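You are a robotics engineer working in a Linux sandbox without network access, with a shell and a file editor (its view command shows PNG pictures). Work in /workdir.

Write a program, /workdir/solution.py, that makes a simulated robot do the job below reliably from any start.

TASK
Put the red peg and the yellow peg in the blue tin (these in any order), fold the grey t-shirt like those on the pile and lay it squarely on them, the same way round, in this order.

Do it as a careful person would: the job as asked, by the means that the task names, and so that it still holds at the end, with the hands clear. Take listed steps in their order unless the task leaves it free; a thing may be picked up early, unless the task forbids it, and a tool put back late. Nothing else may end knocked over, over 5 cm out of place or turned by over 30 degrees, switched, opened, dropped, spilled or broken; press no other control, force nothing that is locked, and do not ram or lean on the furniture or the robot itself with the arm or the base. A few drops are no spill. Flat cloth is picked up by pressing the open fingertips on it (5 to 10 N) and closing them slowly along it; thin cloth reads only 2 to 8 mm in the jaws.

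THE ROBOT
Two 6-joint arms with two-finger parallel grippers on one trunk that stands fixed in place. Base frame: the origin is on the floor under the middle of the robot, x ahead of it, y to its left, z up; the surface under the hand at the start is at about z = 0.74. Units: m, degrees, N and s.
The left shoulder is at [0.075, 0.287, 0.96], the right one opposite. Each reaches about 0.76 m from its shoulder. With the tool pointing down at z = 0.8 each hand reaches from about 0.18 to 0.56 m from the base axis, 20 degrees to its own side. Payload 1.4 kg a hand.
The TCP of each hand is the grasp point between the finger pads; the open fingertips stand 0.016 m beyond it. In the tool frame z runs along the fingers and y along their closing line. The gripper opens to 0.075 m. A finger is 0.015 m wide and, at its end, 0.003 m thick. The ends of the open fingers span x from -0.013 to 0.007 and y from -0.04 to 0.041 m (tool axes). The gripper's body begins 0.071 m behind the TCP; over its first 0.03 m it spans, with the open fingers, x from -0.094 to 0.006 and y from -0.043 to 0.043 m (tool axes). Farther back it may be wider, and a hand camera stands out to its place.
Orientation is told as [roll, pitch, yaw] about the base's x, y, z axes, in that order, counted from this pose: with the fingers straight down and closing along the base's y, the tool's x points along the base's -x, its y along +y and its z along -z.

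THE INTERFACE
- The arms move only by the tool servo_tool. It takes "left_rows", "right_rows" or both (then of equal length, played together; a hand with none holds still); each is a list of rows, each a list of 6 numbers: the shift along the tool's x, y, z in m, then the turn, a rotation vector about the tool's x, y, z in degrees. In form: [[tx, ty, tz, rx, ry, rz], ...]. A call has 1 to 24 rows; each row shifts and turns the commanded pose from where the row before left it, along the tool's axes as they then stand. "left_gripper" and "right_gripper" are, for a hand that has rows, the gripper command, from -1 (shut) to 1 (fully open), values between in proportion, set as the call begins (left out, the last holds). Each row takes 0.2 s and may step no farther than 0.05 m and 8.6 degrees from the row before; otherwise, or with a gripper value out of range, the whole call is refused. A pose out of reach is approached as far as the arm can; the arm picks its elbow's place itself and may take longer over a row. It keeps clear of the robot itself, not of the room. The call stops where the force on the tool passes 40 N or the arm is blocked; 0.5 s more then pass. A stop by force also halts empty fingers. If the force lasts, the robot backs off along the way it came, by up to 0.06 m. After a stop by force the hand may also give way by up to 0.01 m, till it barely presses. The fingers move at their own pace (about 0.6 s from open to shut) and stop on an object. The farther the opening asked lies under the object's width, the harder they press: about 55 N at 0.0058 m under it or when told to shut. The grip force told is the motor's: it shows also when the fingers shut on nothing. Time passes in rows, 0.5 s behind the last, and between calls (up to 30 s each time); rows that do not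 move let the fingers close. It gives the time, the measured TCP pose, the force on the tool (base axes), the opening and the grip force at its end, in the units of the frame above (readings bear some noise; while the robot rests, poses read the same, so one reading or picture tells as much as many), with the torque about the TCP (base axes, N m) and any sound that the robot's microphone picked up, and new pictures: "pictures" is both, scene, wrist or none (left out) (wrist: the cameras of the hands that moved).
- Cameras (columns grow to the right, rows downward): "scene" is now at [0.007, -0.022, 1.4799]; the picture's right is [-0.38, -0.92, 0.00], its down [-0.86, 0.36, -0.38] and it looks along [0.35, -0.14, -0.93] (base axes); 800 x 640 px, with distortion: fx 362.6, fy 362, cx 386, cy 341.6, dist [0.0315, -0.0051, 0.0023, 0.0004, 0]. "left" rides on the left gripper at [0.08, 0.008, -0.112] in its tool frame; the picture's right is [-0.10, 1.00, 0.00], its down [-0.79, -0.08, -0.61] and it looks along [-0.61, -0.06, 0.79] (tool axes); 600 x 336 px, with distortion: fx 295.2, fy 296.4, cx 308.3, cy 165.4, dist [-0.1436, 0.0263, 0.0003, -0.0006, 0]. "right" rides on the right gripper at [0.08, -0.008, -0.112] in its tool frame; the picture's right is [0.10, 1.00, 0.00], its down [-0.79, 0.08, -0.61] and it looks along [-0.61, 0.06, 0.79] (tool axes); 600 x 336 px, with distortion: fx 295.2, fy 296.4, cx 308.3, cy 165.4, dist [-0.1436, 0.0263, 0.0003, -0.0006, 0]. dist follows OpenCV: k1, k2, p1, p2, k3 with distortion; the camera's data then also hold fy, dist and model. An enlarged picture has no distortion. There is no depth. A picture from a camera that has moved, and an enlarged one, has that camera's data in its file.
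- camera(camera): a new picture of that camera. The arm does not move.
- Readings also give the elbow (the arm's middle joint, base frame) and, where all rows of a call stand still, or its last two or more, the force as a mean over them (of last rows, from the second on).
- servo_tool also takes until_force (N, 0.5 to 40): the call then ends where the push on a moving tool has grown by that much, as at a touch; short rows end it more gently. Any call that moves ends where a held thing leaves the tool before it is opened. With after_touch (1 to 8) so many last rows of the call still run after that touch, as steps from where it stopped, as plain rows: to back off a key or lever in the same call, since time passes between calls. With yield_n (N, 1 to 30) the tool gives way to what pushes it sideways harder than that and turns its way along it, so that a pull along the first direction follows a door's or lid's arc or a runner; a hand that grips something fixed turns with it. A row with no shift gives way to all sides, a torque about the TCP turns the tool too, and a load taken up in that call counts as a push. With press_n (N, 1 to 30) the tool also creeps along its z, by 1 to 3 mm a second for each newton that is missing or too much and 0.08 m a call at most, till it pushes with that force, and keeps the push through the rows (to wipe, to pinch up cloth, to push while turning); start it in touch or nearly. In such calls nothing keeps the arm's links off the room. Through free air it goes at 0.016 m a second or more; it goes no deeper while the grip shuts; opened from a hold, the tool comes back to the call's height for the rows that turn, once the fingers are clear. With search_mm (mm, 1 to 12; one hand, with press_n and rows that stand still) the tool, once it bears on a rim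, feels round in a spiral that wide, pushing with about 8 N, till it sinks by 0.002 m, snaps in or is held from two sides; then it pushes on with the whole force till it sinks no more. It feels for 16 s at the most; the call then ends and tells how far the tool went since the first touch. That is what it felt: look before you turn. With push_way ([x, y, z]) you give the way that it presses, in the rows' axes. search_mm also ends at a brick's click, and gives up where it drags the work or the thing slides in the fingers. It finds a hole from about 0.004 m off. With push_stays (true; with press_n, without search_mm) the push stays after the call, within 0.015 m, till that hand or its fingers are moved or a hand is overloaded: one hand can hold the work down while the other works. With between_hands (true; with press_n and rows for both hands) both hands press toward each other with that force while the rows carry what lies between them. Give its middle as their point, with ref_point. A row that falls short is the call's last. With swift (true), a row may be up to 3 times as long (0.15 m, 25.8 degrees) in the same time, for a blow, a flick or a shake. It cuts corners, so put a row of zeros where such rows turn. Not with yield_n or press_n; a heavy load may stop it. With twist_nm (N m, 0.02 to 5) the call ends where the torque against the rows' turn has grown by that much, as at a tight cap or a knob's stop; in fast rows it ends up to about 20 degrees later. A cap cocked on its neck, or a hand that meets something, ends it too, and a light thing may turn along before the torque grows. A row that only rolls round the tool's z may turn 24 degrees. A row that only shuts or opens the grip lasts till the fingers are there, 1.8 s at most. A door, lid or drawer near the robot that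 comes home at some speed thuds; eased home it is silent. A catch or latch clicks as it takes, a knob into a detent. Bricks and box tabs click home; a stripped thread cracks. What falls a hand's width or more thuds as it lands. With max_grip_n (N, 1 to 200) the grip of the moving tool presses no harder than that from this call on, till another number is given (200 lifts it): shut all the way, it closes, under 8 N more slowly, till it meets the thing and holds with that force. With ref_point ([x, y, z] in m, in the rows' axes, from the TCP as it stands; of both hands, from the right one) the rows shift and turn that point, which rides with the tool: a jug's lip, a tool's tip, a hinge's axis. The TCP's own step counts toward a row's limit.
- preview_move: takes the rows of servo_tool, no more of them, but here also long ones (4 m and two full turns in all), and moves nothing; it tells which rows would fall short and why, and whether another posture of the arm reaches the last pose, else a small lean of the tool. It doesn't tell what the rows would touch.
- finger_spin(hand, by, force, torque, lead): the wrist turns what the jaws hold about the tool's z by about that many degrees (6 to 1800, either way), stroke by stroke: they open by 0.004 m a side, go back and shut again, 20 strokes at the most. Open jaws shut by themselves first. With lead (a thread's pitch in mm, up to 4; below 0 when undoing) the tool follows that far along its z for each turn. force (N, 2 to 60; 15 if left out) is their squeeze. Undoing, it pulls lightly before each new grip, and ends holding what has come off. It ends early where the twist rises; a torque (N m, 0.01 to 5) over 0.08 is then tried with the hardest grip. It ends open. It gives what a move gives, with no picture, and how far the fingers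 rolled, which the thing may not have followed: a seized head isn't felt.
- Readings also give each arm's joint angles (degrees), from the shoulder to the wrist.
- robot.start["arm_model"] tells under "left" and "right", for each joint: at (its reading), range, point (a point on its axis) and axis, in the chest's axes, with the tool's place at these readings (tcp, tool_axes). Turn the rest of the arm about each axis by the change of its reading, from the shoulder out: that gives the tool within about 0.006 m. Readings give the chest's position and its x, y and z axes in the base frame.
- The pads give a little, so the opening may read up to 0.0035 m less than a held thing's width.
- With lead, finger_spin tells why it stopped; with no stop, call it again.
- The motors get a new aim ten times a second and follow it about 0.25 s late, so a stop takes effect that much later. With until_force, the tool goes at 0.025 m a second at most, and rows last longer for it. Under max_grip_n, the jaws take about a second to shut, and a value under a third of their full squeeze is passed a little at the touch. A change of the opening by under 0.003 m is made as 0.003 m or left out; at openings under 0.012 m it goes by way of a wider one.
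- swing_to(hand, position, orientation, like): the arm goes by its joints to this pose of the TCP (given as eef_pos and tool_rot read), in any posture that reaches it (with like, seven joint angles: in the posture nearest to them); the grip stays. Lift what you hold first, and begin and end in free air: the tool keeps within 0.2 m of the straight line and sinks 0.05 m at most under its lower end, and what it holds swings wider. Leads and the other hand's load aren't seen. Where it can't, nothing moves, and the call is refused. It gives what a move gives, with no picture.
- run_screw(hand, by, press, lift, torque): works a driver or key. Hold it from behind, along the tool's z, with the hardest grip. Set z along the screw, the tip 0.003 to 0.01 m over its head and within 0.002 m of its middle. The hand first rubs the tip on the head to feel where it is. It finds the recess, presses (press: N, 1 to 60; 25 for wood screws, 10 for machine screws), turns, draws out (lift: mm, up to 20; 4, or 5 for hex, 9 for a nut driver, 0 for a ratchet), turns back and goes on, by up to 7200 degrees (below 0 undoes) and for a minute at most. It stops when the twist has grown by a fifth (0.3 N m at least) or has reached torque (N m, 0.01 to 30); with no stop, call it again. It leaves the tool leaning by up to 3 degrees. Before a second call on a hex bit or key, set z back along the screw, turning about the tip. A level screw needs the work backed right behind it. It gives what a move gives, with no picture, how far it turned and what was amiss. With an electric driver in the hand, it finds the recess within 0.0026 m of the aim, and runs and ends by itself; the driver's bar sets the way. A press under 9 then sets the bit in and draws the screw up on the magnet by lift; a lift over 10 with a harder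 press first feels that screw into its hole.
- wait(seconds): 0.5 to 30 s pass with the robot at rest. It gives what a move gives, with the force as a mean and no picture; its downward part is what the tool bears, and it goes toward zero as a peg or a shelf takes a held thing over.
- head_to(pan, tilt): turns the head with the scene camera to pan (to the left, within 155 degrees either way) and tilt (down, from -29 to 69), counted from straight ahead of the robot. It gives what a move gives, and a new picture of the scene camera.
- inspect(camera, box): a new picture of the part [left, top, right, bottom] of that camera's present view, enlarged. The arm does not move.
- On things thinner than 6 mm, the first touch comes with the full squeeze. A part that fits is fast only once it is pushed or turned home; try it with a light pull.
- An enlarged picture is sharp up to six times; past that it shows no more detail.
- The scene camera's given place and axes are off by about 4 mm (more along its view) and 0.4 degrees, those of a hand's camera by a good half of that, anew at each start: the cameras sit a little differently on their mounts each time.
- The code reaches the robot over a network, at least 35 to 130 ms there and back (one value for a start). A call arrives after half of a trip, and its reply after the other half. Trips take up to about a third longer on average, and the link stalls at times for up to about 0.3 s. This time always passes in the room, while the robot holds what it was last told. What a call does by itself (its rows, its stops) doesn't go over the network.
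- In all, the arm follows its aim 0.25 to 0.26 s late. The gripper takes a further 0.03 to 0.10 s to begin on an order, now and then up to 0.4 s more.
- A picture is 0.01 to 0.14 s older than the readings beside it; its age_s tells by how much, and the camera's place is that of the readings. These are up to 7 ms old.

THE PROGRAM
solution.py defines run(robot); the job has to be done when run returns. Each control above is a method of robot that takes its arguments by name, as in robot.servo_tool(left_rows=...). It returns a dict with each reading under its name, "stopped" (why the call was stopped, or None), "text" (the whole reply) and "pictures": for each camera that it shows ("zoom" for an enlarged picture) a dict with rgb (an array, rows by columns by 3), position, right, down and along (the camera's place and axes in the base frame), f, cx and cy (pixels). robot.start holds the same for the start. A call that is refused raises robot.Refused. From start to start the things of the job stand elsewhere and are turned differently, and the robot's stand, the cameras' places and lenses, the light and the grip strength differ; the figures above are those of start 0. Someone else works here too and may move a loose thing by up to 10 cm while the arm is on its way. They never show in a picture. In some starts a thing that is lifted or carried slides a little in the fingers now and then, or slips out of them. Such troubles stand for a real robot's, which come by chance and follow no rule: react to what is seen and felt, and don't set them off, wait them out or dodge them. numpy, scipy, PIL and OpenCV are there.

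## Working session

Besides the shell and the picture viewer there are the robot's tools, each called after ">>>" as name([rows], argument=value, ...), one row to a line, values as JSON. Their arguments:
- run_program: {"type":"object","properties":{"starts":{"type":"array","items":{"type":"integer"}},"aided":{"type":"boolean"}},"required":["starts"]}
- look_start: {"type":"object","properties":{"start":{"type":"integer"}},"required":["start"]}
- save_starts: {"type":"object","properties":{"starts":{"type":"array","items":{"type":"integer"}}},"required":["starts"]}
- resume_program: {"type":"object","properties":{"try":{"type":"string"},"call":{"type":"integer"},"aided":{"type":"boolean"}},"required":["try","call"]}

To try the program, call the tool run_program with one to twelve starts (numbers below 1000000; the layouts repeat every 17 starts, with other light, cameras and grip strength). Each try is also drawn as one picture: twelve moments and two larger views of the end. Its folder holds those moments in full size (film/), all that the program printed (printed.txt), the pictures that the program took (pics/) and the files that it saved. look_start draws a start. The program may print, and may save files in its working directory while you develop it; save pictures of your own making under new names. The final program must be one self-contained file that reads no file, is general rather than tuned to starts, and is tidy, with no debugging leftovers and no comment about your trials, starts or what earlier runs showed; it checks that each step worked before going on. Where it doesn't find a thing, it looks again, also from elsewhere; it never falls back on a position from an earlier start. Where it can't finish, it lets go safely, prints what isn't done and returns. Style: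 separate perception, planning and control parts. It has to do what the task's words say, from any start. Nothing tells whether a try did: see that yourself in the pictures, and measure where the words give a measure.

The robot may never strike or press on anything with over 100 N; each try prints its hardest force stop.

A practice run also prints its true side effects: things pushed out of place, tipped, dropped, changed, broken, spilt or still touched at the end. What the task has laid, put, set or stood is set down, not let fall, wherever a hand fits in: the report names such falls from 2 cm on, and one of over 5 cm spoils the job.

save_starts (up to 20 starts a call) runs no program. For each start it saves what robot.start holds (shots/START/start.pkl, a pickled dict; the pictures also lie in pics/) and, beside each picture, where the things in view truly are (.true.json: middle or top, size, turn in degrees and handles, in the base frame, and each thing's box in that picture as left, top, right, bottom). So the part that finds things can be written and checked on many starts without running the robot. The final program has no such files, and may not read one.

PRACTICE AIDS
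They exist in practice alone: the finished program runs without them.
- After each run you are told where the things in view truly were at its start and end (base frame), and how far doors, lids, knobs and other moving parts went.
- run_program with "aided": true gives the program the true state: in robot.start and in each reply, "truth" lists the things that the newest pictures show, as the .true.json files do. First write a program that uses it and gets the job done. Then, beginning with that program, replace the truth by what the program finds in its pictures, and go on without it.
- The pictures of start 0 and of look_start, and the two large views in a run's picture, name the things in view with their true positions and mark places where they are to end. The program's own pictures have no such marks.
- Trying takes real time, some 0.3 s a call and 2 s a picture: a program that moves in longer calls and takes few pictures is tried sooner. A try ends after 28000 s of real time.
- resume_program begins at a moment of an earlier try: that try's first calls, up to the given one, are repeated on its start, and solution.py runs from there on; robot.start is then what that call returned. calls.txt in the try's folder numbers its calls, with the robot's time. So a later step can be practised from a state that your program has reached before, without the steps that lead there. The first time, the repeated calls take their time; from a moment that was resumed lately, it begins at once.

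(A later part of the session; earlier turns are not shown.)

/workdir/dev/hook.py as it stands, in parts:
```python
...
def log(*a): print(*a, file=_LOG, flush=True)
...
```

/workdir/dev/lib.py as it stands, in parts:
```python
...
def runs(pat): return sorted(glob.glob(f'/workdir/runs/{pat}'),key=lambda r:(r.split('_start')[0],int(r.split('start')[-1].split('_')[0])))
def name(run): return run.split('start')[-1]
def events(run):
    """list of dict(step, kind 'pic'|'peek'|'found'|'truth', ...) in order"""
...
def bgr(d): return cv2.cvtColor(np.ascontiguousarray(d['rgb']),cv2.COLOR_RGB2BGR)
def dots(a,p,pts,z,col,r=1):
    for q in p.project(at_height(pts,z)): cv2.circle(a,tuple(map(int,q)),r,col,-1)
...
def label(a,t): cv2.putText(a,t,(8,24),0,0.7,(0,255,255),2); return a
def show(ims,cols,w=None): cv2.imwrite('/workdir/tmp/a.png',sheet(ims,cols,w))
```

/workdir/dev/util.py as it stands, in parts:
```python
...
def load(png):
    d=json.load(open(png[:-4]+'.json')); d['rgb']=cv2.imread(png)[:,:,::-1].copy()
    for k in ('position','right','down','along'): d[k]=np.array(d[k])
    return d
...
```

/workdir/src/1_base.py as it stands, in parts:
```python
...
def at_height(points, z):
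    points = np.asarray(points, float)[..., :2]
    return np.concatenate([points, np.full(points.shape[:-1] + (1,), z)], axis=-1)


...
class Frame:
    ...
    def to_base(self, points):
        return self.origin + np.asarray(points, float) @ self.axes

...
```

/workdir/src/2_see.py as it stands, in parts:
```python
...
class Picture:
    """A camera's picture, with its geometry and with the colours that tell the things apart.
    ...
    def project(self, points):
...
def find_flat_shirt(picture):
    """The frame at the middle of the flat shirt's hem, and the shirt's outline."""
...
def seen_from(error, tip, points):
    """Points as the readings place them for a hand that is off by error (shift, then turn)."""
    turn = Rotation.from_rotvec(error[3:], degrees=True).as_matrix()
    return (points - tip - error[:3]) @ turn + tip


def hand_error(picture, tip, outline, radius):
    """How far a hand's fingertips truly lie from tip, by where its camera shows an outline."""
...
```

>>> run_program(starts=[0,2,4,5,7,8,12,17,22,24,36,39], aided=true)

```text
start 0: the program ran to its end; ended at 367 s after 209 calls; force stops 0; side effects: none; picture: runs/041_start0/film.png
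truly, at the start (base frame, m): red peg middle [0.343, 0.074, 0.748], turned -112.0 degrees; peg tin top [0.628, 0.171, 0.744], turned -102.0 degrees; yellow peg middle [0.43, 0.079, 0.748], turned -90.0 degrees; grey t-shirt middle [0.444, -0.18, 0.742], its own corners (two of the hem, then the upper outer ends) [[0.184, -0.362, 0.742], [0.184, 0.002, 0.743], [0.571, 0.095, 0.743], [0.571, -0.455, 0.743]], the middle of its top edge [0.668, -0.18, 0.742], 100% lying open; hessian middle [0.332, 0.334, 0.759], its own corners [[0.314, 0.443, 0.743], [0.346, 0.346, 0.743], [0.417, 0.236, 0.743], [0.229, 0.319, 0.743]], 35% lying open; folded grey t-shirt middle [0.317, -0.538, 0.771], turned -91.0 degrees
truly, at the end (base frame, m): red peg middle [0.629, 0.194, 0.752], turned -7.0 degrees; peg tin top [0.63, 0.171, 0.744], turned -101.0 degrees; yellow peg middle [0.63, 0.164, 0.752], turned 7.0 degrees; grey t-shirt middle [0.307, -0.534, 0.793], its own corners (two of the hem, then the upper outer ends) [[0.42, -0.506, 0.79], [0.419, -0.58, 0.793], [0.306, -0.484, 0.794], [0.314, -0.582, 0.791]], the middle of its top edge [0.423, -0.571, 0.793], 26% lying open; hessian middle [0.332, 0.334, 0.759], its own corners [[0.314, 0.443, 0.743], [0.346, 0.346, 0.743], [0.417, 0.236, 0.743], [0.229, 0.319, 0.743]], 35% lying open; folded grey t-shirt middle [0.317, -0.538, 0.771], turned -91.0 degrees; folded grey t-shirt middle [0.326, -0.547, 0.75], turned -93.0 degrees; short fence middle [0.53, 0.37, 0.758], turned -90.0 degrees; long fence middle [0.495, 0.635, 0.759], turned -90.0 degrees; short fence middle [0.58, 0.37, 0.758], turned -90.0 degrees; long fence middle [0.545, 0.635, 0.758], turned -90.0 degrees

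start 2: the program ran to its end; ended at 109 s after 72 calls; force stops 0; side effects: none; picture: runs/041_start2/film.png
truly, at the start (base frame, m): red peg middle [0.373, 0.106, 0.748], turned -114.0 degrees; peg tin top [0.744, 0.129, 0.744], turned -102.0 degrees; yellow peg middle [0.466, 0.129, 0.748], turned -73.0 degrees; grey t-shirt middle [0.494, -0.13, 0.742], its own corners (two of the hem, then the upper outer ends) [[0.234, -0.312, 0.742], [0.234, 0.052, 0.743], [0.621, 0.145, 0.743], [0.621, -0.405, 0.743]], the middle of its top edge [0.718, -0.13, 0.742], 100% lying open; hessian middle [0.382, 0.384, 0.759], its own corners [[0.364, 0.493, 0.743], [0.396, 0.396, 0.743], [0.467, 0.286, 0.743], [0.279, 0.369, 0.743]], 35% lying open; folded grey t-shirt middle [0.404, -0.501, 0.771], turned -93.0 degrees
truly, at the end (base frame, m): red peg middle [0.76, 0.144, 0.752], turned -8.0 degrees; peg tin top [0.745, 0.128, 0.744], turned -102.0 degrees; yellow peg middle [0.751, 0.114, 0.752], turned -11.0 degrees; grey t-shirt middle [0.498, -0.037, 0.743], its own corners (two of the hem, then the upper outer ends) [[0.264, -0.246, 0.742], [0.228, 0.103, 0.743], [0.598, 0.244, 0.744], [0.648, -0.296, 0.742]], the middle of its top edge [0.715, -0.013, 0.742], 100% lying open; hessian middle [0.382, 0.384, 0.759], its own corners [[0.364, 0.493, 0.743], [0.396, 0.396, 0.743], [0.467, 0.286, 0.743], [0.279, 0.369, 0.743]], 35% lying open; folded grey t-shirt middle [0.404, -0.501, 0.771], turned -93.0 degrees; folded grey t-shirt middle [0.413, -0.512, 0.75], turned -96.0 degrees; short fence middle [0.58, 0.42, 0.758], turned -90.0 degrees
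SETBACK fold the shirt's left side in the shirt slipped out of the right hand
END 'NoneType' object has no attribute 'origin'

start 4: the program ran to its end; ended at 351 s after 193 calls; force stops 0; side effects: none; picture: runs/041_start4/film.png
truly, at the start (base frame, m): red peg middle [0.332, 0.068, 0.748], turned -30.0 degrees; peg tin top [0.622, 0.171, 0.744], turned -95.0 degrees; yellow peg middle [0.44, 0.09, 0.748], turned -89.0 degrees; grey t-shirt middle [0.444, -0.18, 0.742], its own corners (two of the hem, then the upper outer ends) [[0.184, -0.362, 0.742], [0.184, 0.002, 0.743], [0.571, 0.095, 0.743], [0.571, -0.455, 0.743]], the middle of its top edge [0.668, -0.18, 0.742], 100% lying open; hessian middle [0.332, 0.334, 0.759], its own corners [[0.314, 0.443, 0.743], [0.346, 0.346, 0.743], [0.417, 0.236, 0.743], [0.229, 0.319, 0.743]], 35% lying open; blue tin middle [0.622, 0.171, 0.757], turned -95.0 degrees; short fence middle [0.53, 0.37, 0.758], turned -90.0 degrees; short fence middle [0.58, 0.37, 0.758], turned -90.0 degrees
truly, at the end (base frame, m): red peg middle [0.626, 0.188, 0.752], turned -15.0 degrees; peg tin top [0.623, 0.17, 0.744], turned -95.0 degrees; yellow peg middle [0.632, 0.153, 0.752], turned -16.0 degrees; grey t-shirt middle [0.374, -0.569, 0.794], its own corners (two of the hem, then the upper outer ends) [[0.48, -0.524, 0.79], [0.491, -0.596, 0.792], [0.384, -0.523, 0.796], [0.371, -0.552, 0.786]], the middle of its top edge [0.49, -0.588, 0.794], 28% lying open; hessian middle [0.332, 0.334, 0.759], its own corners [[0.314, 0.443, 0.743], [0.346, 0.346, 0.743], [0.417, 0.236, 0.743], [0.229, 0.319, 0.743]], 35% lying open; short fence middle [0.53, 0.37, 0.758], turned -90.0 degrees; folded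 grey t-shirt middle [0.384, -0.571, 0.771], turned -89.0 degrees; folded grey t-shirt middle [0.393, -0.578, 0.75], turned -92.0 degrees; long fence middle [0.495, 0.635, 0.759], turned -90.0 degrees; short fence middle [0.58, 0.37, 0.758], turned -90.0 degrees; long fence middle [0.545, 0.635, 0.758], turned -90.0 degrees

start 5: the program ran to its end; ended at 106 s after 71 calls; force stops 0; side effects: none; picture: runs/041_start5/film.png
truly, at the start (base frame, m): red peg middle [0.237, 0.036, 0.748], turned -25.0 degrees; peg tin top [0.586, 0.18, 0.744], turned -97.0 degrees; yellow peg middle [0.376, 0.063, 0.748], turned -90.0 degrees; grey t-shirt middle [0.444, -0.18, 0.742], its own corners (two of the hem, then the upper outer ends) [[0.184, -0.362, 0.742], [0.184, 0.002, 0.743], [0.571, 0.095, 0.743], [0.571, -0.455, 0.743]], the middle of its top edge [0.668, -0.18, 0.742], 100% lying open; hessian middle [0.332, 0.334, 0.759], its own corners [[0.314, 0.443, 0.743], [0.346, 0.346, 0.743], [0.417, 0.236, 0.743], [0.229, 0.319, 0.743]], 35% lying open; blue tin middle [0.586, 0.18, 0.757], turned -97.0 degrees; short fence middle [0.53, 0.37, 0.758], turned -90.0 degrees; short fence middle [0.58, 0.37, 0.758], turned -90.0 degrees; folded grey t-shirt middle [0.39, -0.578, 0.771], turned -89.0 degrees
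truly, at the end (base frame, m): red peg middle [0.581, 0.199, 0.752], turned -3.0 degrees; peg tin top [0.575, 0.183, 0.744], turned -96.0 degrees; yellow peg middle [0.583, 0.169, 0.752], turned -7.0 degrees; grey t-shirt middle [0.439, -0.163, 0.742], its own corners (two of the hem, then the upper outer ends) [[0.177, -0.34, 0.742], [0.187, 0.021, 0.745], [0.567, 0.097, 0.745], [0.56, -0.439, 0.742]], the middle of its top edge [0.66, -0.166, 0.742], 100% lying open; hessian middle [0.332, 0.334, 0.759], its own corners [[0.314, 0.443, 0.743], [0.346, 0.346, 0.743], [0.417, 0.236, 0.743], [0.229, 0.319, 0.743]], 35% lying open; short fence middle [0.53, 0.37, 0.758], turned -90.0 degrees; folded grey t-shirt middle [0.39, -0.578, 0.771], turned -89.0 degrees; folded grey t-shirt middle [0.4, -0.586, 0.75], turned -92.0 degrees; long fence middle [0.495, 0.635, 0.759], turned -90.0 degrees; short fence middle [0.58, 0.37, 0.758], turned -90.0 degrees; long fence middle [0.545, 0.635, 0.758], turned -90.0 degrees
SETBACK fold the shirt's left side in the shirt slipped out of the right hand
END 'NoneType' object has no attribute 'origin'

start 7: the program ran to its end; ended at 344 s after 197 calls; force stops 0; side effects: none; picture: runs/041_start7/film.png
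truly, at the start (base frame, m): red peg middle [0.335, 0.014, 0.748], turned -121.0 degrees; peg tin top [0.688, 0.079, 0.744], turned -115.0 degrees; yellow peg middle [0.402, 0.022, 0.748], turned -86.0 degrees; grey t-shirt middle [0.444, -0.23, 0.742], its own corners (two of the hem, then the upper outer ends) [[0.184, -0.412, 0.742], [0.184, -0.048, 0.743], [0.571, 0.045, 0.743], [0.571, -0.505, 0.743]], the middle of its top edge [0.668, -0.23, 0.742], 100% lying open; long fence middle [0.495, 0.585, 0.759], turned -90.0 degrees; hessian middle [0.332, 0.284, 0.759], its own corners [[0.314, 0.393, 0.743], [0.346, 0.296, 0.743], [0.417, 0.186, 0.743], [0.229, 0.269, 0.743]], 35% lying open; long fence middle [0.545, 0.585, 0.758], turned -90.0 degrees; short fence middle [0.53, 0.32, 0.758], turned -90.0 degrees; short fence middle [0.58, 0.32, 0.758], turned -90.0 degrees; casting frame leaflet middle [0.734, 0.505, 0.873], turned -90.0 degrees; folded grey t-shirt middle [0.359, -0.607, 0.771], turned -99.0 degrees; folded grey t-shirt middle [0.367, -0.623, 0.75], turned -101.0 degrees
truly, at the end (base frame, m): red peg middle [0.689, 0.097, 0.752], turned -18.0 degrees; peg tin top [0.686, 0.08, 0.744], turned -116.0 degrees; yellow peg middle [0.672, 0.071, 0.752], turned -28.0 degrees; grey t-shirt middle [0.356, -0.588, 0.793], its own corners (two of the hem, then the upper outer ends) [[0.461, -0.586, 0.804], [0.472, -0.63, 0.793], [0.385, -0.545, 0.797], [0.351, -0.62, 0.792]], the middle of its top edge [0.466, -0.604, 0.799], 26% lying open; hessian middle [0.332, 0.284, 0.759], its own corners [[0.314, 0.393, 0.743], [0.346, 0.296, 0.743], [0.417, 0.186, 0.743], [0.229, 0.269, 0.743]], 35% lying open; folded grey t-shirt middle [0.359, -0.607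, 0.771], turned -99.0 degrees; folded grey t-shirt middle [0.367, -0.623, 0.75], turned -101.0 degrees; long fence middle [0.495, 0.585, 0.759], turned -90.0 degrees; short fence middle [0.53, 0.32, 0.758], turned -90.0 degrees; long fence middle [0.545, 0.585, 0.758], turned -90.0 degrees; short fence middle [0.58, 0.32, 0.758], turned -90.0 degrees

start 8: the program ran to its end; ended at 348 s after 201 calls; force stops 0; side effects: red peg was let fall 4 cm into its place; picture: runs/041_start8/film.png
truly, at the start (base frame, m): red peg middle [0.429, 0.123, 0.748], turned -99.0 degrees; peg tin top [0.797, 0.155, 0.744], turned -57.0 degrees; yellow peg middle [0.501, 0.135, 0.748], turned -89.0 degrees; grey t-shirt middle [0.544, -0.13, 0.742], its own corners (two of the hem, then the upper outer ends) [[0.284, -0.312, 0.742], [0.284, 0.052, 0.743], [0.671, 0.145, 0.743], [0.671, -0.405, 0.743]], the middle of its top edge [0.768, -0.13, 0.742], 100% lying open; hessian middle [0.432, 0.384, 0.759], its own corners [[0.414, 0.493, 0.743], [0.446, 0.396, 0.743], [0.517, 0.286, 0.743], [0.329, 0.369, 0.743]], 35% lying open
truly, at the end (base frame, m): red peg middle [0.781, 0.144, 0.752], turned -12.0 degrees; peg tin top [0.797, 0.155, 0.744], turned -57.0 degrees; yellow peg middle [0.781, 0.141, 0.768], turned -38.0 degrees; grey t-shirt middle [0.402, -0.48, 0.793], its own corners (two of the hem, then the upper outer ends) [[0.544, -0.469, 0.782], [0.518, -0.51, 0.798], [0.397, -0.491, 0.789], [0.357, -0.437, 0.791]], the middle of its top edge [0.505, -0.482, 0.792], 28% lying open; hessian middle [0.432, 0.384, 0.759], its own corners [[0.414, 0.493, 0.743], [0.446, 0.396, 0.743], [0.517, 0.286, 0.743], [0.329, 0.369, 0.743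]], 35% lying open; folded grey t-shirt middle [0.411, -0.484, 0.771], turned -96.0 degrees; folded grey t-shirt middle [0.419, -0.498, 0.75], turned -98.0 degrees

start 12: the program ran to its end; ended at 373 s after 212 calls; force stops 0; side effects: none; picture: runs/041_start12/film.png
truly, at the start (base frame, m): red peg middle [0.316, 0.176, 0.748], turned -164.0 degrees; peg tin top [0.668, 0.206, 0.744], turned -114.0 degrees; yellow peg middle [0.539, 0.223, 0.748], turned -51.0 degrees; grey t-shirt middle [0.444, -0.13, 0.742], its own corners (two of the hem, then the upper outer ends) [[0.184, -0.312, 0.742], [0.184, 0.052, 0.743], [0.571, 0.145, 0.743], [0.571, -0.405, 0.743]], the middle of its top edge [0.668, -0.13, 0.742], 100% lying open; hessian middle [0.332, 0.384, 0.759], its own corners [[0.314, 0.493, 0.743], [0.346, 0.396, 0.743], [0.417, 0.286, 0.743], [0.229, 0.369, 0.743]], 35% lying open; long fence middle [0.495, 0.685, 0.759], turned -90.0 degrees; long fence middle [0.545, 0.685, 0.758], turned -90.0 degrees; short fence middle [0.53, 0.42, 0.758], turned -90.0 degrees; short fence middle [0.58, 0.42, 0.758], turned -90.0 degrees
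truly, at the end (base frame, m): red peg middle [0.678, 0.217, 0.752], turned 126.0 degrees; peg tin top [0.668, 0.206, 0.744], turned -114.0 degrees; yellow peg middle [0.661, 0.182, 0.752], turned -31.0 degrees; grey t-shirt middle [0.336, -0.513, 0.796], its own corners (two of the hem, then the upper outer ends) [[0.438, -0.478, 0.791], [0.429, -0.542, 0.792], [0.358, -0.474, 0.802], [0.38, -0.503, 0.793]], the middle of its top edge [0.45, -0.527, 0.795], 24% lying open; hessian middle [0.332, 0.384, 0.759], its own corners [[0.314, 0.493, 0.743], [0.346, 0.396, 0.743], [0.417, 0.286, 0.743], [0.229, 0.369, 0.743]], 35% lying open; folded grey t-shirt middle [0.341, -0.513, 0.771], turned -79.0 degrees; folded grey t-shirt middle [0.355, -0.512, 0.75], turned -82.0 degrees; short fence middle [0.53, 0.42, 0.758], turned -90.0 degrees; short fence middle [0.58, 0.42, 0.758], turned -90.0 degrees; long fence middle [0.495, 0.685, 0.759], turned -90.0 degrees

start 17: the program ran to its end; ended at 244 s after 144 calls; force stops 0; side effects: none; picture: runs/041_start17/film.png
truly, at the start (base frame, m): red peg middle [0.343, 0.074, 0.748], turned -112.0 degrees; peg tin top [0.628, 0.171, 0.744], turned -102.0 degrees; yellow peg middle [0.43, 0.079, 0.748], turned -90.0 degrees; grey t-shirt middle [0.444, -0.18, 0.742], its own corners (two of the hem, then the upper outer ends) [[0.184, -0.362, 0.742], [0.184, 0.002, 0.743], [0.571, 0.095, 0.743], [0.571, -0.455, 0.743]], the middle of its top edge [0.668, -0.18, 0.742], 100% lying open; hessian middle [0.332, 0.334, 0.759], its own corners [[0.314, 0.443, 0.743], [0.346, 0.346, 0.743], [0.417, 0.236, 0.743], [0.229, 0.319, 0.743]], 35% lying open; blue tin middle [0.628, 0.171, 0.757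], turned -102.0 degrees; short fence middle [0.53, 0.37, 0.758], turned -90.0 degrees; short fence middle [0.58, 0.37, 0.758], turned -90.0 degrees; folded grey t-shirt middle [0.317, -0.538, 0.771], turned -91.0 degrees
truly, at the end (base frame, m): red peg middle [0.634, 0.196, 0.752], turned -10.0 degrees; peg tin top [0.628, 0.171, 0.744], turned -102.0 degrees; yellow peg middle [0.627, 0.166, 0.752], turned -8.0 degrees; grey t-shirt middle [0.398, -0.062, 0.747], its own corners (two of the hem, then the upper outer ends) [[0.151, -0.062, 0.77], [0.155, -0.008, 0.753], [0.503, -0.127, 0.754], [0.535, -0.017, 0.759]], the middle of its top edge [0.612, -0.079, 0.742], 49% lying open; hessian middle [0.332, 0.334, 0.759], its own corners [[0.314, 0.443, 0.743], [0.346, 0.346, 0.743], [0.417, 0.236, 0.743], [0.229, 0.319, 0.743]], 35% lying open; folded grey t-shirt middle [0.317, -0.538, 0.771], turned -91.0 degrees; folded grey t-shirt middle [0.326, -0.547, 0.75], turned -93.0 degrees; short fence middle [0.53, 0.37, 0.758], turned -90.0 degrees; long fence middle [0.495, 0.635, 0.759], turned -90.0 degrees; short fence middle [0.58, 0.37, 0.758], turned -90.0 degrees; long fence middle [0.545, 0.635, 0.758], turned -90.0 degrees
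SETBACK fold its shoulders over the shirt slipped out of the right hand

start 22: the program ran to its end; ended at 398 s after 219 calls; force stops 0; side effects: none; picture: runs/041_start22/film.png
truly, at the start (base frame, m): red peg middle [0.237, 0.036, 0.748], turned -25.0 degrees; peg tin top [0.586, 0.18, 0.744], turned -97.0 degrees; yellow peg middle [0.376, 0.063, 0.748], turned -90.0 degrees; grey t-shirt middle [0.444, -0.18, 0.742], its own corners (two of the hem, then the upper outer ends) [[0.184, -0.362, 0.742], [0.184, 0.002, 0.743], [0.571, 0.095, 0.743], [0.571, -0.455, 0.743]], the middle of its top edge [0.668, -0.18, 0.742], 100% lying open; hessian middle [0.332, 0.334, 0.759], its own corners [[0.314, 0.443, 0.743], [0.346, 0.346, 0.743], [0.417, 0.236, 0.743], [0.229, 0.319, 0.743]], 35% lying open; blue tin middle [0.586, 0.18, 0.757], turned -97.0 degrees; short fence middle [0.53, 0.37, 0.758], turned -90.0 degrees; short fence middle [0.58, 0.37, 0.758], turned -90.0 degrees; folded grey t-shirt middle [0.39, -0.578, 0.771], turned -89.0 degrees; folded grey t-shirt middle [0.4, -0.586, 0.75], turned -92.0 degrees
truly, at the end (base frame, m): red peg middle [0.583, 0.2, 0.752], turned -5.0 degrees; peg tin top [0.582, 0.181, 0.744], turned -97.0 degrees; yellow peg middle [0.571, 0.169, 0.752], turned -4.0 degrees; grey t-shirt middle [0.389, -0.564, 0.792], its own corners (two of the hem, then the upper outer ends) [[0.514, -0.516, 0.787], [0.522, -0.604, 0.788], [0.393, -0.575, 0.786], [0.41, -0.466, 0.785]], the middle of its top edge [0.49, -0.604, 0.792], 29% lying open; hessian middle [0.332, 0.334, 0.759], its own corners [[0.314, 0.443, 0.743], [0.346, 0.346, 0.743], [0.417, 0.236, 0.743], [0.229, 0.319,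 0.743]], 35% lying open; folded grey t-shirt middle [0.39, -0.578, 0.771], turned -89.0 degrees; short fence middle [0.53, 0.37, 0.758], turned -90.0 degrees; folded grey t-shirt middle [0.4, -0.586, 0.75], turned -92.0 degrees; long fence middle [0.495, 0.635, 0.759], turned -90.0 degrees; short fence middle [0.58, 0.37, 0.758], turned -90.0 degrees

start 24: the program ran to its end; ended at 352 s after 198 calls; force stops 0; side effects: none; picture: runs/041_start24/film.png
truly, at the start (base frame, m): red peg middle [0.335, 0.014, 0.748], turned -121.0 degrees; peg tin top [0.688, 0.079, 0.744], turned -115.0 degrees; yellow peg middle [0.402, 0.022, 0.748], turned -86.0 degrees; grey t-shirt middle [0.444, -0.23, 0.742], its own corners (two of the hem, then the upper outer ends) [[0.184, -0.412, 0.742], [0.184, -0.048, 0.743], [0.571, 0.045, 0.743], [0.571, -0.505, 0.743]], the middle of its top edge [0.668, -0.23, 0.742], 100% lying open; long fence middle [0.495, 0.585, 0.759], turned -90.0 degrees; hessian middle [0.332, 0.284, 0.759], its own corners [[0.314, 0.393, 0.743], [0.346, 0.296, 0.743], [0.417, 0.186, 0.743], [0.229, 0.269, 0.743]], 35% lying open; long fence middle [0.545, 0.585, 0.758], turned -90.0 degrees; short fence middle [0.53, 0.32, 0.758], turned -90.0 degrees; short fence middle [0.58, 0.32, 0.758], turned -90.0 degrees; casting frame leaflet middle [0.734, 0.505, 0.873], turned -90.0 degrees
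truly, at the end (base frame, m): red peg middle [0.7, 0.097, 0.752], turned -23.0 degrees; peg tin top [0.688, 0.079, 0.744], turned -115.0 degrees; yellow peg middle [0.682, 0.064, 0.752], turned -35.0 degrees; grey t-shirt middle [0.352, -0.594, 0.794], its own corners (two of the hem, then the upper outer ends) [[0.457, -0.607, 0.794], [0.47, -0.634, 0.795], [0.319, -0.604, 0.788], [0.361, -0.473, 0.767]], the middle of its top edge [0.459, -0.622, 0.797], 28% lying open; hessian middle [0.332, 0.284, 0.759], its own corners [[0.314, 0.393, 0.743], [0.346, 0.296, 0.743], [0.417, 0.186, 0.743], [0.229, 0.269, 0.743]], 35% lying open; folded grey t-shirt middle [0.359, -0.607, 0.771], turned -99.0 degrees; folded grey t-shirt middle [0.367, -0.623, 0.75], turned -101.0 degrees; long fence middle [0.495, 0.585, 0.759], turned -90.0 degrees; short fence middle [0.53, 0.32, 0.758], turned -90.0 degrees; long fence middle [0.545, 0.585, 0.758], turned -90.0 degrees; short fence middle [0.58, 0.32, 0.758], turned -90.0 degrees

start 36: the program ran to its end; ended at 350 s after 196 calls; force stops 0; side effects: none; picture: runs/041_start36/film.png
truly, at the start (base frame, m): red peg middle [0.373, 0.106, 0.748], turned -114.0 degrees; peg tin top [0.744, 0.129, 0.744], turned -102.0 degrees; yellow peg middle [0.466, 0.129, 0.748], turned -73.0 degrees; grey t-shirt middle [0.494, -0.13, 0.742], its own corners (two of the hem, then the upper outer ends) [[0.234, -0.312, 0.742], [0.234, 0.052, 0.743], [0.621, 0.145, 0.743], [0.621, -0.405, 0.743]], the middle of its top edge [0.718, -0.13, 0.742], 100% lying open; hessian middle [0.382, 0.384, 0.759], its own corners [[0.364, 0.493, 0.743], [0.396, 0.396, 0.743], [0.467, 0.286, 0.743], [0.279, 0.369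, 0.743]], 35% lying open; short fence middle [0.58, 0.42, 0.758], turned -90.0 degrees; folded grey t-shirt middle [0.404, -0.501, 0.771], turned -93.0 degrees; folded grey t-shirt middle [0.413, -0.512, 0.75], turned -96.0 degrees; long fence middle [0.545, 0.685, 0.759], turned -90.0 degrees
truly, at the end (base frame, m): red peg middle [0.761, 0.151, 0.752], turned -5.0 degrees; peg tin top [0.744, 0.129, 0.744], turned -102.0 degrees; yellow peg middle [0.752, 0.117, 0.752], turned -15.0 degrees; grey t-shirt middle [0.407, -0.492, 0.793], its own corners (two of the hem, then the upper outer ends) [[0.537, -0.487, 0.787], [0.532, -0.562, 0.789], [0.419, -0.449, 0.802], [0.417, -0.438, 0.791]], the middle of its top edge [0.502, -0.534, 0.788], 27% lying open; hessian middle [0.382, 0.384, 0.759], its own corners [[0.364, 0.493, 0.743], [0.396, 0.396, 0.743], [0.467, 0.286, 0.743], [0.279, 0.369, 0.743]], 35% lying open; folded grey t-shirt middle [0.404, -0.501, 0.771], turned -93.0 degrees; folded grey t-shirt middle [0.413, -0.512, 0.75], turned -96.0 degrees; short fence middle [0.58, 0.42, 0.758], turned -90.0 degrees

start 39: the program ran to its end; ended at 350 s after 199 calls; force stops 0; side effects: none; picture: runs/041_start39/film.png
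truly, at the start (base frame, m): red peg middle [0.237, 0.036, 0.748], turned -25.0 degrees; peg tin top [0.586, 0.18, 0.744], turned -97.0 degrees; yellow peg middle [0.376, 0.063, 0.748], turned -90.0 degrees; grey t-shirt middle [0.444, -0.18, 0.742], its own corners (two of the hem, then the upper outer ends) [[0.184, -0.362, 0.742], [0.184, 0.002, 0.743], [0.571, 0.095, 0.743], [0.571, -0.455, 0.743]], the middle of its top edge [0.668, -0.18, 0.742], 100% lying open; hessian middle [0.332, 0.334, 0.759], its own corners [[0.314, 0.443, 0.743], [0.346, 0.346, 0.743], [0.417, 0.236, 0.743], [0.229, 0.319, 0.743]], 35% lying open; blue tin middle [0.586, 0.18, 0.757], turned -97.0 degrees; short fence middle [0.53, 0.37, 0.758], turned -90.0 degrees; short fence middle [0.58, 0.37, 0.758], turned -90.0 degrees
truly, at the end (base frame, m): red peg middle [0.577, 0.199, 0.752], turned -10.0 degrees; peg tin top [0.586, 0.18, 0.744], turned -97.0 degrees; yellow peg middle [0.589, 0.169, 0.752], turned 7.0 degrees; grey t-shirt middle [0.4, -0.582, 0.793], its own corners (two of the hem, then the upper outer ends) [[0.526, -0.56, 0.78], [0.513, -0.642, 0.791], [0.391, -0.56, 0.795], [0.4, -0.591, 0.789]], the middle of its top edge [0.5, -0.619, 0.79], 28% lying open; hessian middle [0.332, 0.334, 0.759], its own corners [[0.314, 0.443, 0.743], [0.346, 0.346, 0.743], [0.417, 0.236, 0.743], [0.229, 0.319, 0.743]], 35% lying open; short fence middle [0.53, 0.37, 0.758], turned -90.0 degrees; folded grey t-shirt middle [0.39, -0.578, 0.771], turned -89.0 degrees; folded grey t-shirt middle [0.4, -0.586, 0.75], turned -92.0 degrees; long fence middle [0.495, 0.635, 0.759], turned -90.0 degrees; short fence middle [0.58, 0.37, 0.758], turned -90.0 degrees; long fence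 middle [0.545, 0.635, 0.758], turned -90.0 degrees
```

```bash
cd /workdir; python dev/widths.py '041_start*'; for s in 2 5; do echo "--- $s"; awk '/== 2/,/== end/' runs/041_start$s/log.txt | cut -c1-200 | grep -v "^      [dT]" | sed -n '8,30p'; done; echo --- 17;  awk '/== 4/,/== end/' runs/041_start17/log.txt | cut -c1-200 | grep -v "^      [dT]" | tail -22; python - <<'EOF'
exec(open('/workdir/dev/lib.py').read())
ims=[]
for r in runs('041_start*'):
    if name(r) not in('0','8','24'): continue
    for e in events(r):
        if e['peek'] and e['peek']['name'] in('drag','arc'): ims.append(label(bgr(load(e['file'])),name(r)+' '+e['peek']['name']+' '+e['peek']['side']))
show(ims,4,480)
EOF
```

```text
  0 off [0. 4.]  0.5 left [93. 93. 91. 86. 82.] strip [203. 203. 192. 182. 172.] mid [ -0.  -1.  -0.  -5. -10.] 5:231x198 6:236x201 7:238x205
  2
  4 off [-7. 12.] -1.0 left [93. 95. 94. 94. 93.] strip [204. 205. 202. 199. 195.] mid [-1. -0.  1. -0. -3.] 5:235x207 6:232x208 7:234x217
  5
  7 off [-10.  10.] -0.3 left [103. 103. 102. 102. 103.] strip [176. 173. 185. 185. 189.] mid [-4.  0.  3. -0. -6.] 5:234x195 6:230x191 7:232x196
  8 off [-7. 22.] -0.1 left [ 84.  87.  89.  85. 104.] strip [213. 203. 191. 180. 190.] mid [ 3. -2.  0. -4.  2.] 5:248x206 6:242x205 7:236x208
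 12 off [-30.  39.] -2.7 left [67. 69. 73. 80. 84.] strip [165. 167. 173. 172. 185.] mid [-1. -0.  4.  0. -8.] 5:231x186 6:227x187 7:226x188
 17 off [-6.  2.]  0.2 left [111. 110. 106. 110. 111.] strip [192. 188. 195. 191. 202.] mid [ -5.   1.   1.   0. -10.]
 22 off [ 3. -2.]  1.1 left [112. 106. 100.  94.  89.] strip [224. 217. 200. 184. 189.] mid [-8. -6.  0.  6. -1.] 5:244x217 6:237x218 7:237x231
 24 off [-7.  6.] -0.2 left [ 94.  99. 103. 106. 107.] strip [176. 182. 201. 210. 211.] mid [-11.  -3.  -0.  -2.  -4.] 5:237x212 6:234x205 7:227x218
 36 off [ 6. -4.]  2.2 left [ 99. 100.  98.  92.  87.] strip [207. 205. 197. 186. 177.] mid [  1.   0.   0.  -4. -10.] 5:248x206 6:238x204 7:235x206
 39 off [-2. -0.]  0.4 left [111. 110. 106. 107. 103.] strip [211. 210. 208. 203. 200.] mid [-0.  1. -1.  1. -1.] 5:232x211 6:230x216 7:231x222
--- 2
 49   68.2 servo r3 [0.305 0.044 0.777] [  1. -23.   1.] F[-3. -2. -0.] w34.3 g0 
 50    0.0 camer pic:right 
   > fit [  9. -16.  -1.] [-0.1 -1.1  2. ] 94 0.83
 51   69.6 servo r4 [0.254 0.055 0.758] [ -1. -27.  -2.] F[ 5.  3. -2.] w34.3 g0 
 52   70.5 servo r2 [0.262 0.063 0.755] [ -0. -25.  -0.] F[ 3.  3. -2.] w34.3 g0 
 53   71.9 servo r4 [0.263 0.064 0.737] [ -0. -25.   1.] F[-3. -2.  2.] w34.3 g0 P 
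 54   72.8 servo r2 [0.261 0.065 0.735] [ -0. -25.   1.] F[ 0. -2.  6.] w34.7 g0 P 
 55   74.0 servo r1 [0.256 0.062 0.735] [ -1. -27.   0.] F[4. 2. 6.] w10.9 g2 P 
 56   75.5 servo r1 [0.255 0.062 0.736] [ -1. -27.   0.] F[4. 3. 7.] w1.8 g52 
 57   80.2 servo l19 [0.61  0.132 0.787] [-19.  23.   0.] F[ 0. -0.  2.] w33.9 g0 
 58    0.0 camer pic:left 
   > fit [ 7. -5.  2.] [ 0.9  0.7 -1. ] 102 0.88
 59   81.4 servo l3 [0.609 0.142 0.749] [-18.  24.  -0.] F[ 5. -2. -1.] w33.9 g0 
 60   82.8 servo l4 [0.614 0.14  0.744] [-18.  25.  -0.] F[-0.  1.  9.] w33.9 g0 P 
 61   83.7 servo l2 [0.614 0.14  0.745] [-18.  25.  -0.] F[-1.  0.  9.] w33.9 g0 P 
 62   84.7 servo l1 [0.616 0.136 0.745] [-18.  26.  -1.] F[-3.  1.  6.] w11.9 g1 P 
 63   90.2 servo l1 [0.616 0.136 0.745] [-18.  26.  -1.] F[-4.  1.  6.] w3.5 g7 
 64   94.2 servo l12 [0.594 0.194 0.846] [-5. 27.  1.] F[ 0. -0.  0.] w3.5 g7 r12 [0.257 0.13  0.762] [ 6. -7. 29.] F[ 0.  0. -1.] w0.0 g40 stopped in row 12 (right hand): the held thing left the tool
 65   95.6 servo r4 [0.258 0.131 0.827] [ 6. -7. 30.] F[ 0. -1. -1.] w0.0 g40 
 66   97.8 servo l7 [0.591 0.236 0.756] [-5. 26.  0.] F[-3.  0.  0.] w3.5 g7 
 67   98.5 servo l1 [0.592 0.236 0.752] [-5. 26. -0.] F[-3.  1.  1.] w3.5 g6 
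SETBACK the shirt slipped out of the right hand
== end; after call 67; tin=Box([0.7583 0.125 ],-12.5,[0.104 0.094]) shirt=Frame([ 0.23  -0.045],0.0) bundle=None pile=None
--- 5
 48   68.2 servo r3 [ 0.248 -0.006  0.783] [  1. -25.  -1.] F[-1.  0.  0.] w33.8 g0 
 49    0.0 camer pic:right 
   > fit [  5. -11.  -4.] [-1.2 -1.5  0.2] 107 0.85
 50   69.4 servo r3 [0.211 0.013 0.754] [ -0. -25.  -0.] F[ 2.  3. -1.] w33.8 g0 
 51   70.8 servo r4 [0.21  0.014 0.739] [ -0. -25.   0.] F[-1. -2.  4.] w33.8 g0 P 
 52   71.7 servo r2 [0.208 0.014 0.739] [ -1. -26.   0.] F[-0. -1.  6.] w33.8 g1 P 
 53   72.7 servo r1 [0.207 0.012 0.739] [ -1. -26.  -0.] F[-0. -2.  6.] w12.0 g1 P 
 54   73.8 servo r1 [0.206 0.012 0.739] [ -1. -27.  -0.] F[-1. -2.  6.] w1.3 g58 
 55   78.2 servo l19 [0.55  0.088 0.789] [-19.  21.  -0.] F[-3.  2.  1.] w34.0 g0 
 56    0.0 camer pic:left 
   > fit [-1.  5. -3.] [ 2.5  2.7 -0.6] 94 0.98
 57   79.6 servo l3 [0.566 0.086 0.76 ] [-18.  23.  -0.] F[-2.  1.  0.] w34.0 g0 
 58   80.6 servo l2 [0.563 0.087 0.757] [-18.  22.  -0.] F[ 1. -2.  0.] w34.0 g0 
 59   81.9 servo l4 [0.562 0.087 0.745] [-18.  22.  -0.] F[-4.  3. 10.] w34.0 g0 P 
 60   82.9 servo l2 [0.563 0.087 0.745] [-18.  22.  -0.] F[-4.  2.  9.] w34.0 g0 P 
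 61   84.4 servo l1 [0.564 0.083 0.746] [-18.  23.  -1.] F[ 1. -1.  9.] w12.0 g0 P 
 62   90.0 servo l1 [0.564 0.082 0.746] [-17.  23.  -1.] F[ 0. -1. 10.] w3.7 g11 
 63   91.9 servo l16 [0.562 0.055 0.815] [-16.  24.   1.] F[-1. -0. -0.] w3.7 g11 r16 [0.211 0.006 0.756] [  1. -21.   8.] F[ 1.  2. -1.] w0.0 g44 stopped in row 5 (right hand): the held thing left th
 64   93.3 servo r4 [0.213 0.008 0.821] [  1. -20.   8.] F[-0. -0. -1.] w0.0 g44 
 65   94.9 servo l5 [0.56  0.08  0.757] [-15.  24.   0.] F[-0.  0.  1.] w3.7 g10 
 66   95.7 servo l1 [0.562 0.079 0.754] [-15.  24.  -0.] F[-2.  1.  1.] w3.7 g11 
SETBACK the shirt slipped out of the right hand
== end; after call 66; tin=Box([0.5772 0.1871],-5.4,[0.104 0.094]) shirt=Frame([0.23 0.  ],0.0) bundle=None pile=None
--- 17
121  198.8 servo l22 [ 0.588 -0.001  0.793] [-62.  37.  -3.] F[1. 1. 1.] w36.2 g0 
122    0.0 camer pic:left 
   > fit [-1. -5.  0.] [ 5.  -1.1  0.8] 112 0.59
123  200.0 servo l3 [ 0.604 -0.004  0.768] [-63.  40.  -1.] F[-5.  1.  1.] w36.2 g0 
124  201.0 servo l2 [ 0.599 -0.001  0.758] [-63.  39.  -2.] F[ 4. -2. -1.] w36.2 g0 
125  202.3 servo l4 [ 0.601 -0.001  0.746] [-63.  39.  -2.] F[0. 2. 2.] w36.2 g0 P 
126  203.3 servo l2 [ 0.602 -0.003  0.743] [-64.  40.  -2.] F[-2.  0.  4.] w36.2 g0 P 
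127  208.8 servo l1 [ 0.606 -0.009  0.742] [-64.  42.  -2.] F[-2.  1.  8.] w12.2 g1 P 
128  214.4 servo l1 [ 0.606 -0.009  0.742] [-64.  42.  -1.] F[-4.  1.  8.] w3.2 g11 
129  219.9 servo r24 [ 0.561 -0.205  0.866] [61. 25.  1.] F[-4.  0.  0.] w35.8 g0 
130  221.1 servo r3 [ 0.557 -0.167  0.798] [67. 24.  3.] F[-0.  0. -0.] w35.8 g0 
131    0.0 camer pic:right 
   > fit [-2. -0. -1.] [-0.7  0.5 -1.5] 112 0.54
132  222.3 servo r3 [ 0.571 -0.169  0.766] [68. 26.  1.] F[-2. -0.  2.] w35.8 g0 
133  223.3 servo r2 [ 0.567 -0.17   0.762] [68. 25.  2.] F[-4. -0.  1.] w35.8 g0 
134  224.7 servo r4 [ 0.563 -0.17   0.744] [68. 25.  2.] F[-1.  0.  2.] w35.8 g0 P 
135  225.6 servo r2 [ 0.563 -0.17   0.742] [68. 25.  2.] F[-1. -1.  6.] w35.8 g0 P 
136  226.9 servo r1 [ 0.566 -0.168  0.741] [68. 26.  2.] F[ 3. -0. 10.] w10.9 g3 P 
137  232.5 servo r1 [ 0.567 -0.168  0.741] [68. 26.  2.] F[ 0. -0.  8.] w2.6 g7 
138  234.2 servo l11 [0.567 0.001 0.791] [-66.  30.   1.] F[-1. -0. -1.] w3.2 g10 r11 [ 0.57  -0.174  0.789] [68. 30. -2.] F[ 0.  0. -2.] w0.0 g42 stopped in row 4 (right hand): the held thing left th
SETBACK the shirt slipped out of the right hand
== end; after call 138; tin=Box([0.6252 0.1734],-11.2,[0.104 0.094]) shirt=Frame([ 0.2145 -0.0528],0.2) bundle=Box([ 0.3683 -0.0598],-4.9,[0.4649 0.1908]) pile=None
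```

View /workdir/tmp/a.png

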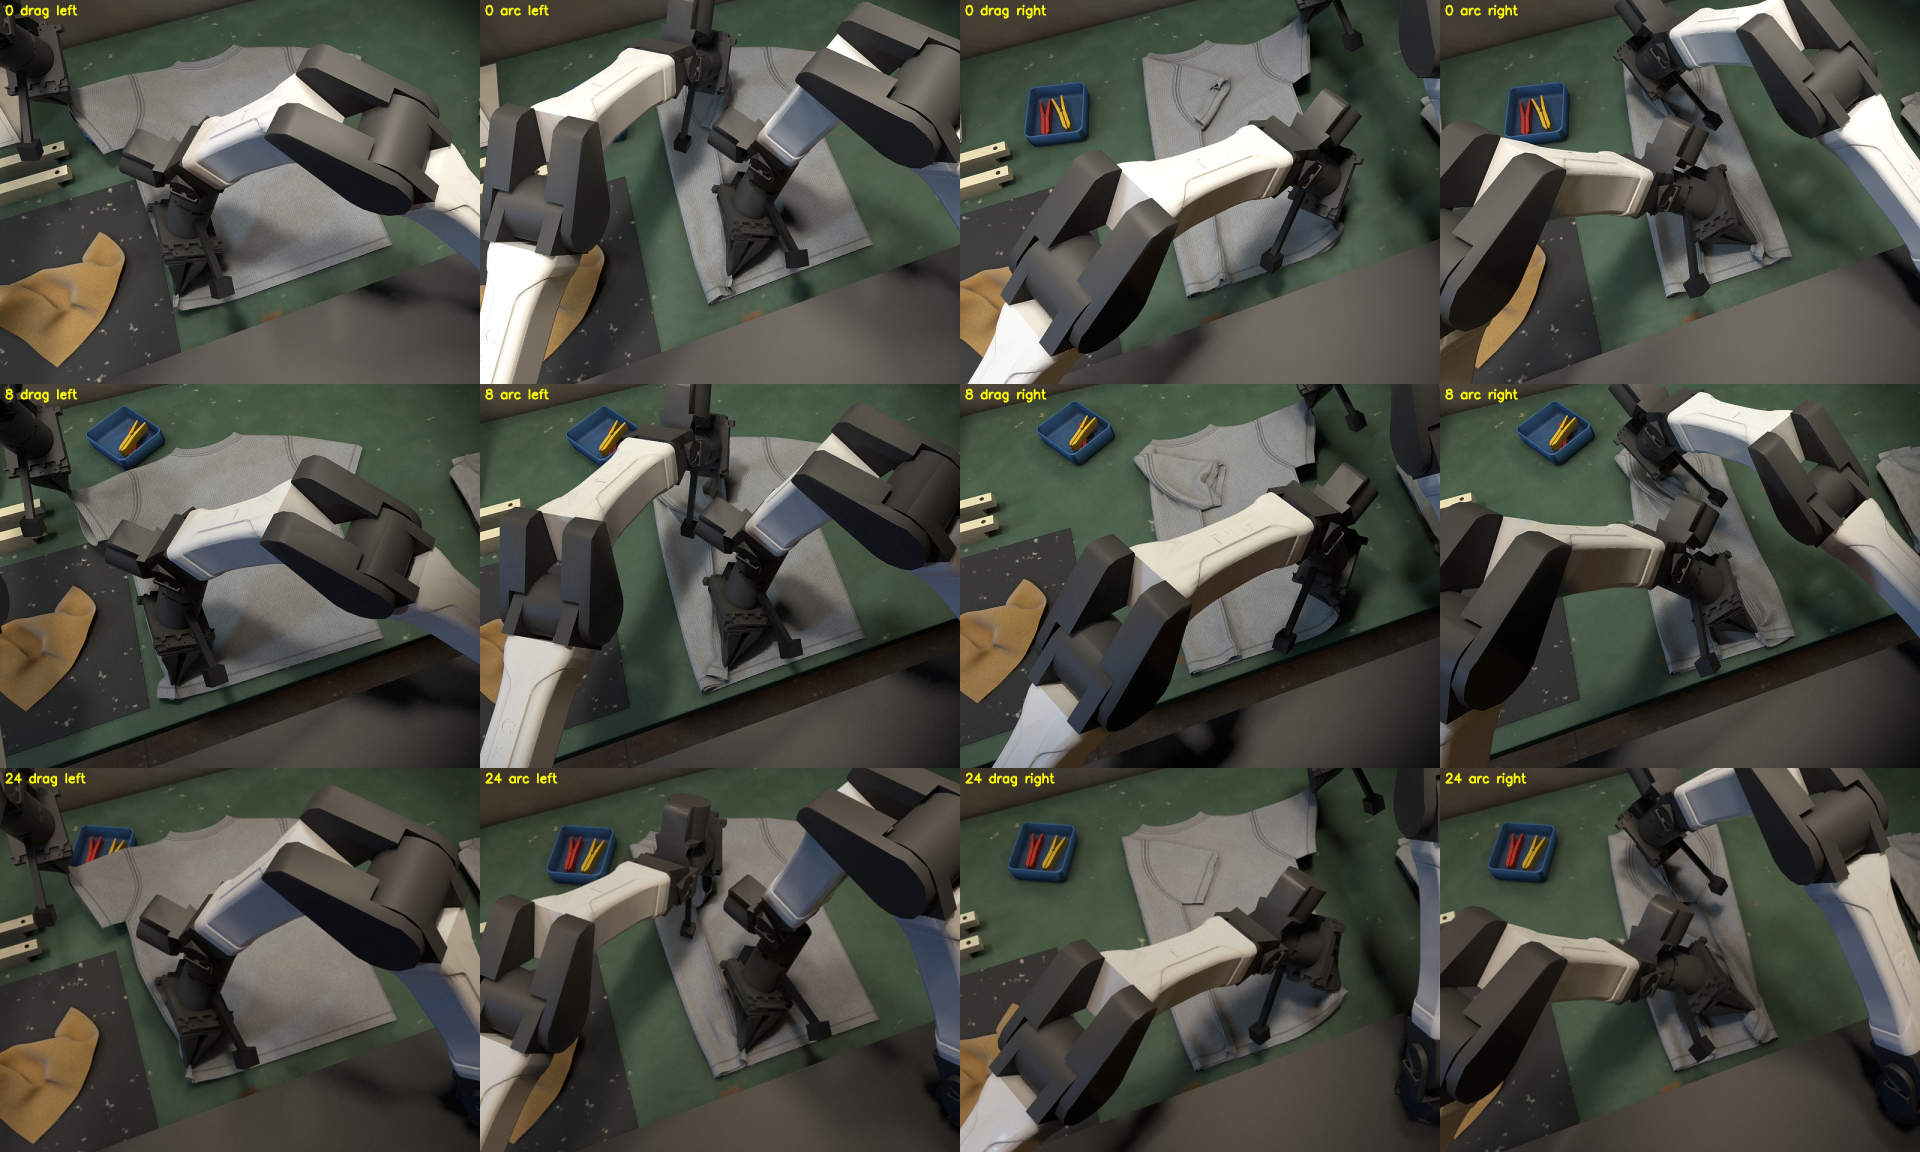

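```bash
cd /workdir && python - <<'EOF'
exec(open('/workdir/dev/lib.py').read())
ims=[]
_rf=robust_fit
def robust_fit(*a):
    global LAST; LAST=_rf(*a); return LAST
for r in runs('041_start*'):
    E=events(r); e=[e for e in E if e['step']=='2' and e['cam']=='right'][0]; z=[x for x in E[:E.index(e)] if x['cam']=='zoom'][-1]
    sh,o=find_flat_shirt(Picture(load(z['file']))); d=load(e['file']); p=Picture(d); a=bgr(d); tip=e['tips']['right']
    er=hand_error(p,tip,o,0.4); 
    t=[t for t in z['truth'] if t[0]=='grey t-shirt'][0]
    L=open(r+'/log.txt').read(); L=L[L.index('== 2'):]; w=re.findall(r'servo r1 (\[[^\]]*\]).* w(\d\.\d) g',L)[:1]
    print(name(r),np.round(LAST[:3]*1000),LAST[3:].round(1),'scene-truth corner',np.round(1000*(sh.to_base([0,0.182])-t[1][1][:2])),'pinch reading - true corner',np.round(1000*(np.array(w[0][0][1:-1].split(),float)[:2]-t[1][1][:2])),w[0][1])
    if name(r) in('2','5','12','8','36','0'):
        dots(a,p,o.edge,o.z,(0,0,255),1)
        for q in p.project(seen_from(LAST,tip,at_height(o.edge,o.z))): cv2.circle(a,tuple(map(int,q)),1,(0,255,0),-1)
        cv2.drawMarker(a,tuple(map(int,p.project(tip))),(255,255,0),0,10,1)
        ims.append(label(a,name(r)))
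show(ims,3)
EOF
```

```text
0 [-3. -8. -2.] [-1.7 -0.  -2.8] scene-truth corner [ 1. -7.] pinch reading - true corner [22. -4.] 2.1
2 [  9. -15.  -1.] [-0.2 -1.2  2.6] scene-truth corner [11. -2.] pinch reading - true corner [21. 10.] 1.8
4 [-3. -3. -1.] [-0.1 -0.4  0.4] scene-truth corner [-4. -7.] pinch reading - true corner [19. -8.] 2.9
5 [  5. -12.  -2.] [-0.9 -2.4  0.2] scene-truth corner [5. 2.] pinch reading - true corner [22. 10.] 1.3
7 [ 8. -1.  0.] [ 0.5 -0.5 -0.2] scene-truth corner [1. 3.] pinch reading - true corner [15.  4.] 1.8
8 [ 5. -3. -1.] [-0.2 -0.5  1.8] scene-truth corner [-0.  7.] pinch reading - true corner [13.  7.] 9.3
12 [-13.   7.   0.] [1.  0.3 3.4] scene-truth corner [-14.   3.] pinch reading - true corner [18. -9.] 0.0
17 [-0. -2. -2.] [-1.5 -0.1 -2.3] scene-truth corner [ 1. -0.] pinch reading - true corner [19. -4.] 1.9
22 [ 7. -6. -3.] [-0.4 -1.   0.5] scene-truth corner [ 5. -6.] pinch reading - true corner [19.  7.] 1.7
24 [12.  0.  4.] [ 0.1 -1.2  0.5] scene-truth corner [ 6. -5.] pinch reading - true corner [17. -6.] 4.2
36 [  5. -14.  -2.] [-1.  -0.6  1.7] scene-truth corner [4. 2.] pinch reading - true corner [19.  5.] 3.1
39 [ 1. -7. -2.] [-1.2 -0.3  0.2] scene-truth corner [-1.  5.] pinch reading - true corner [18.  7.] 1.8
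```

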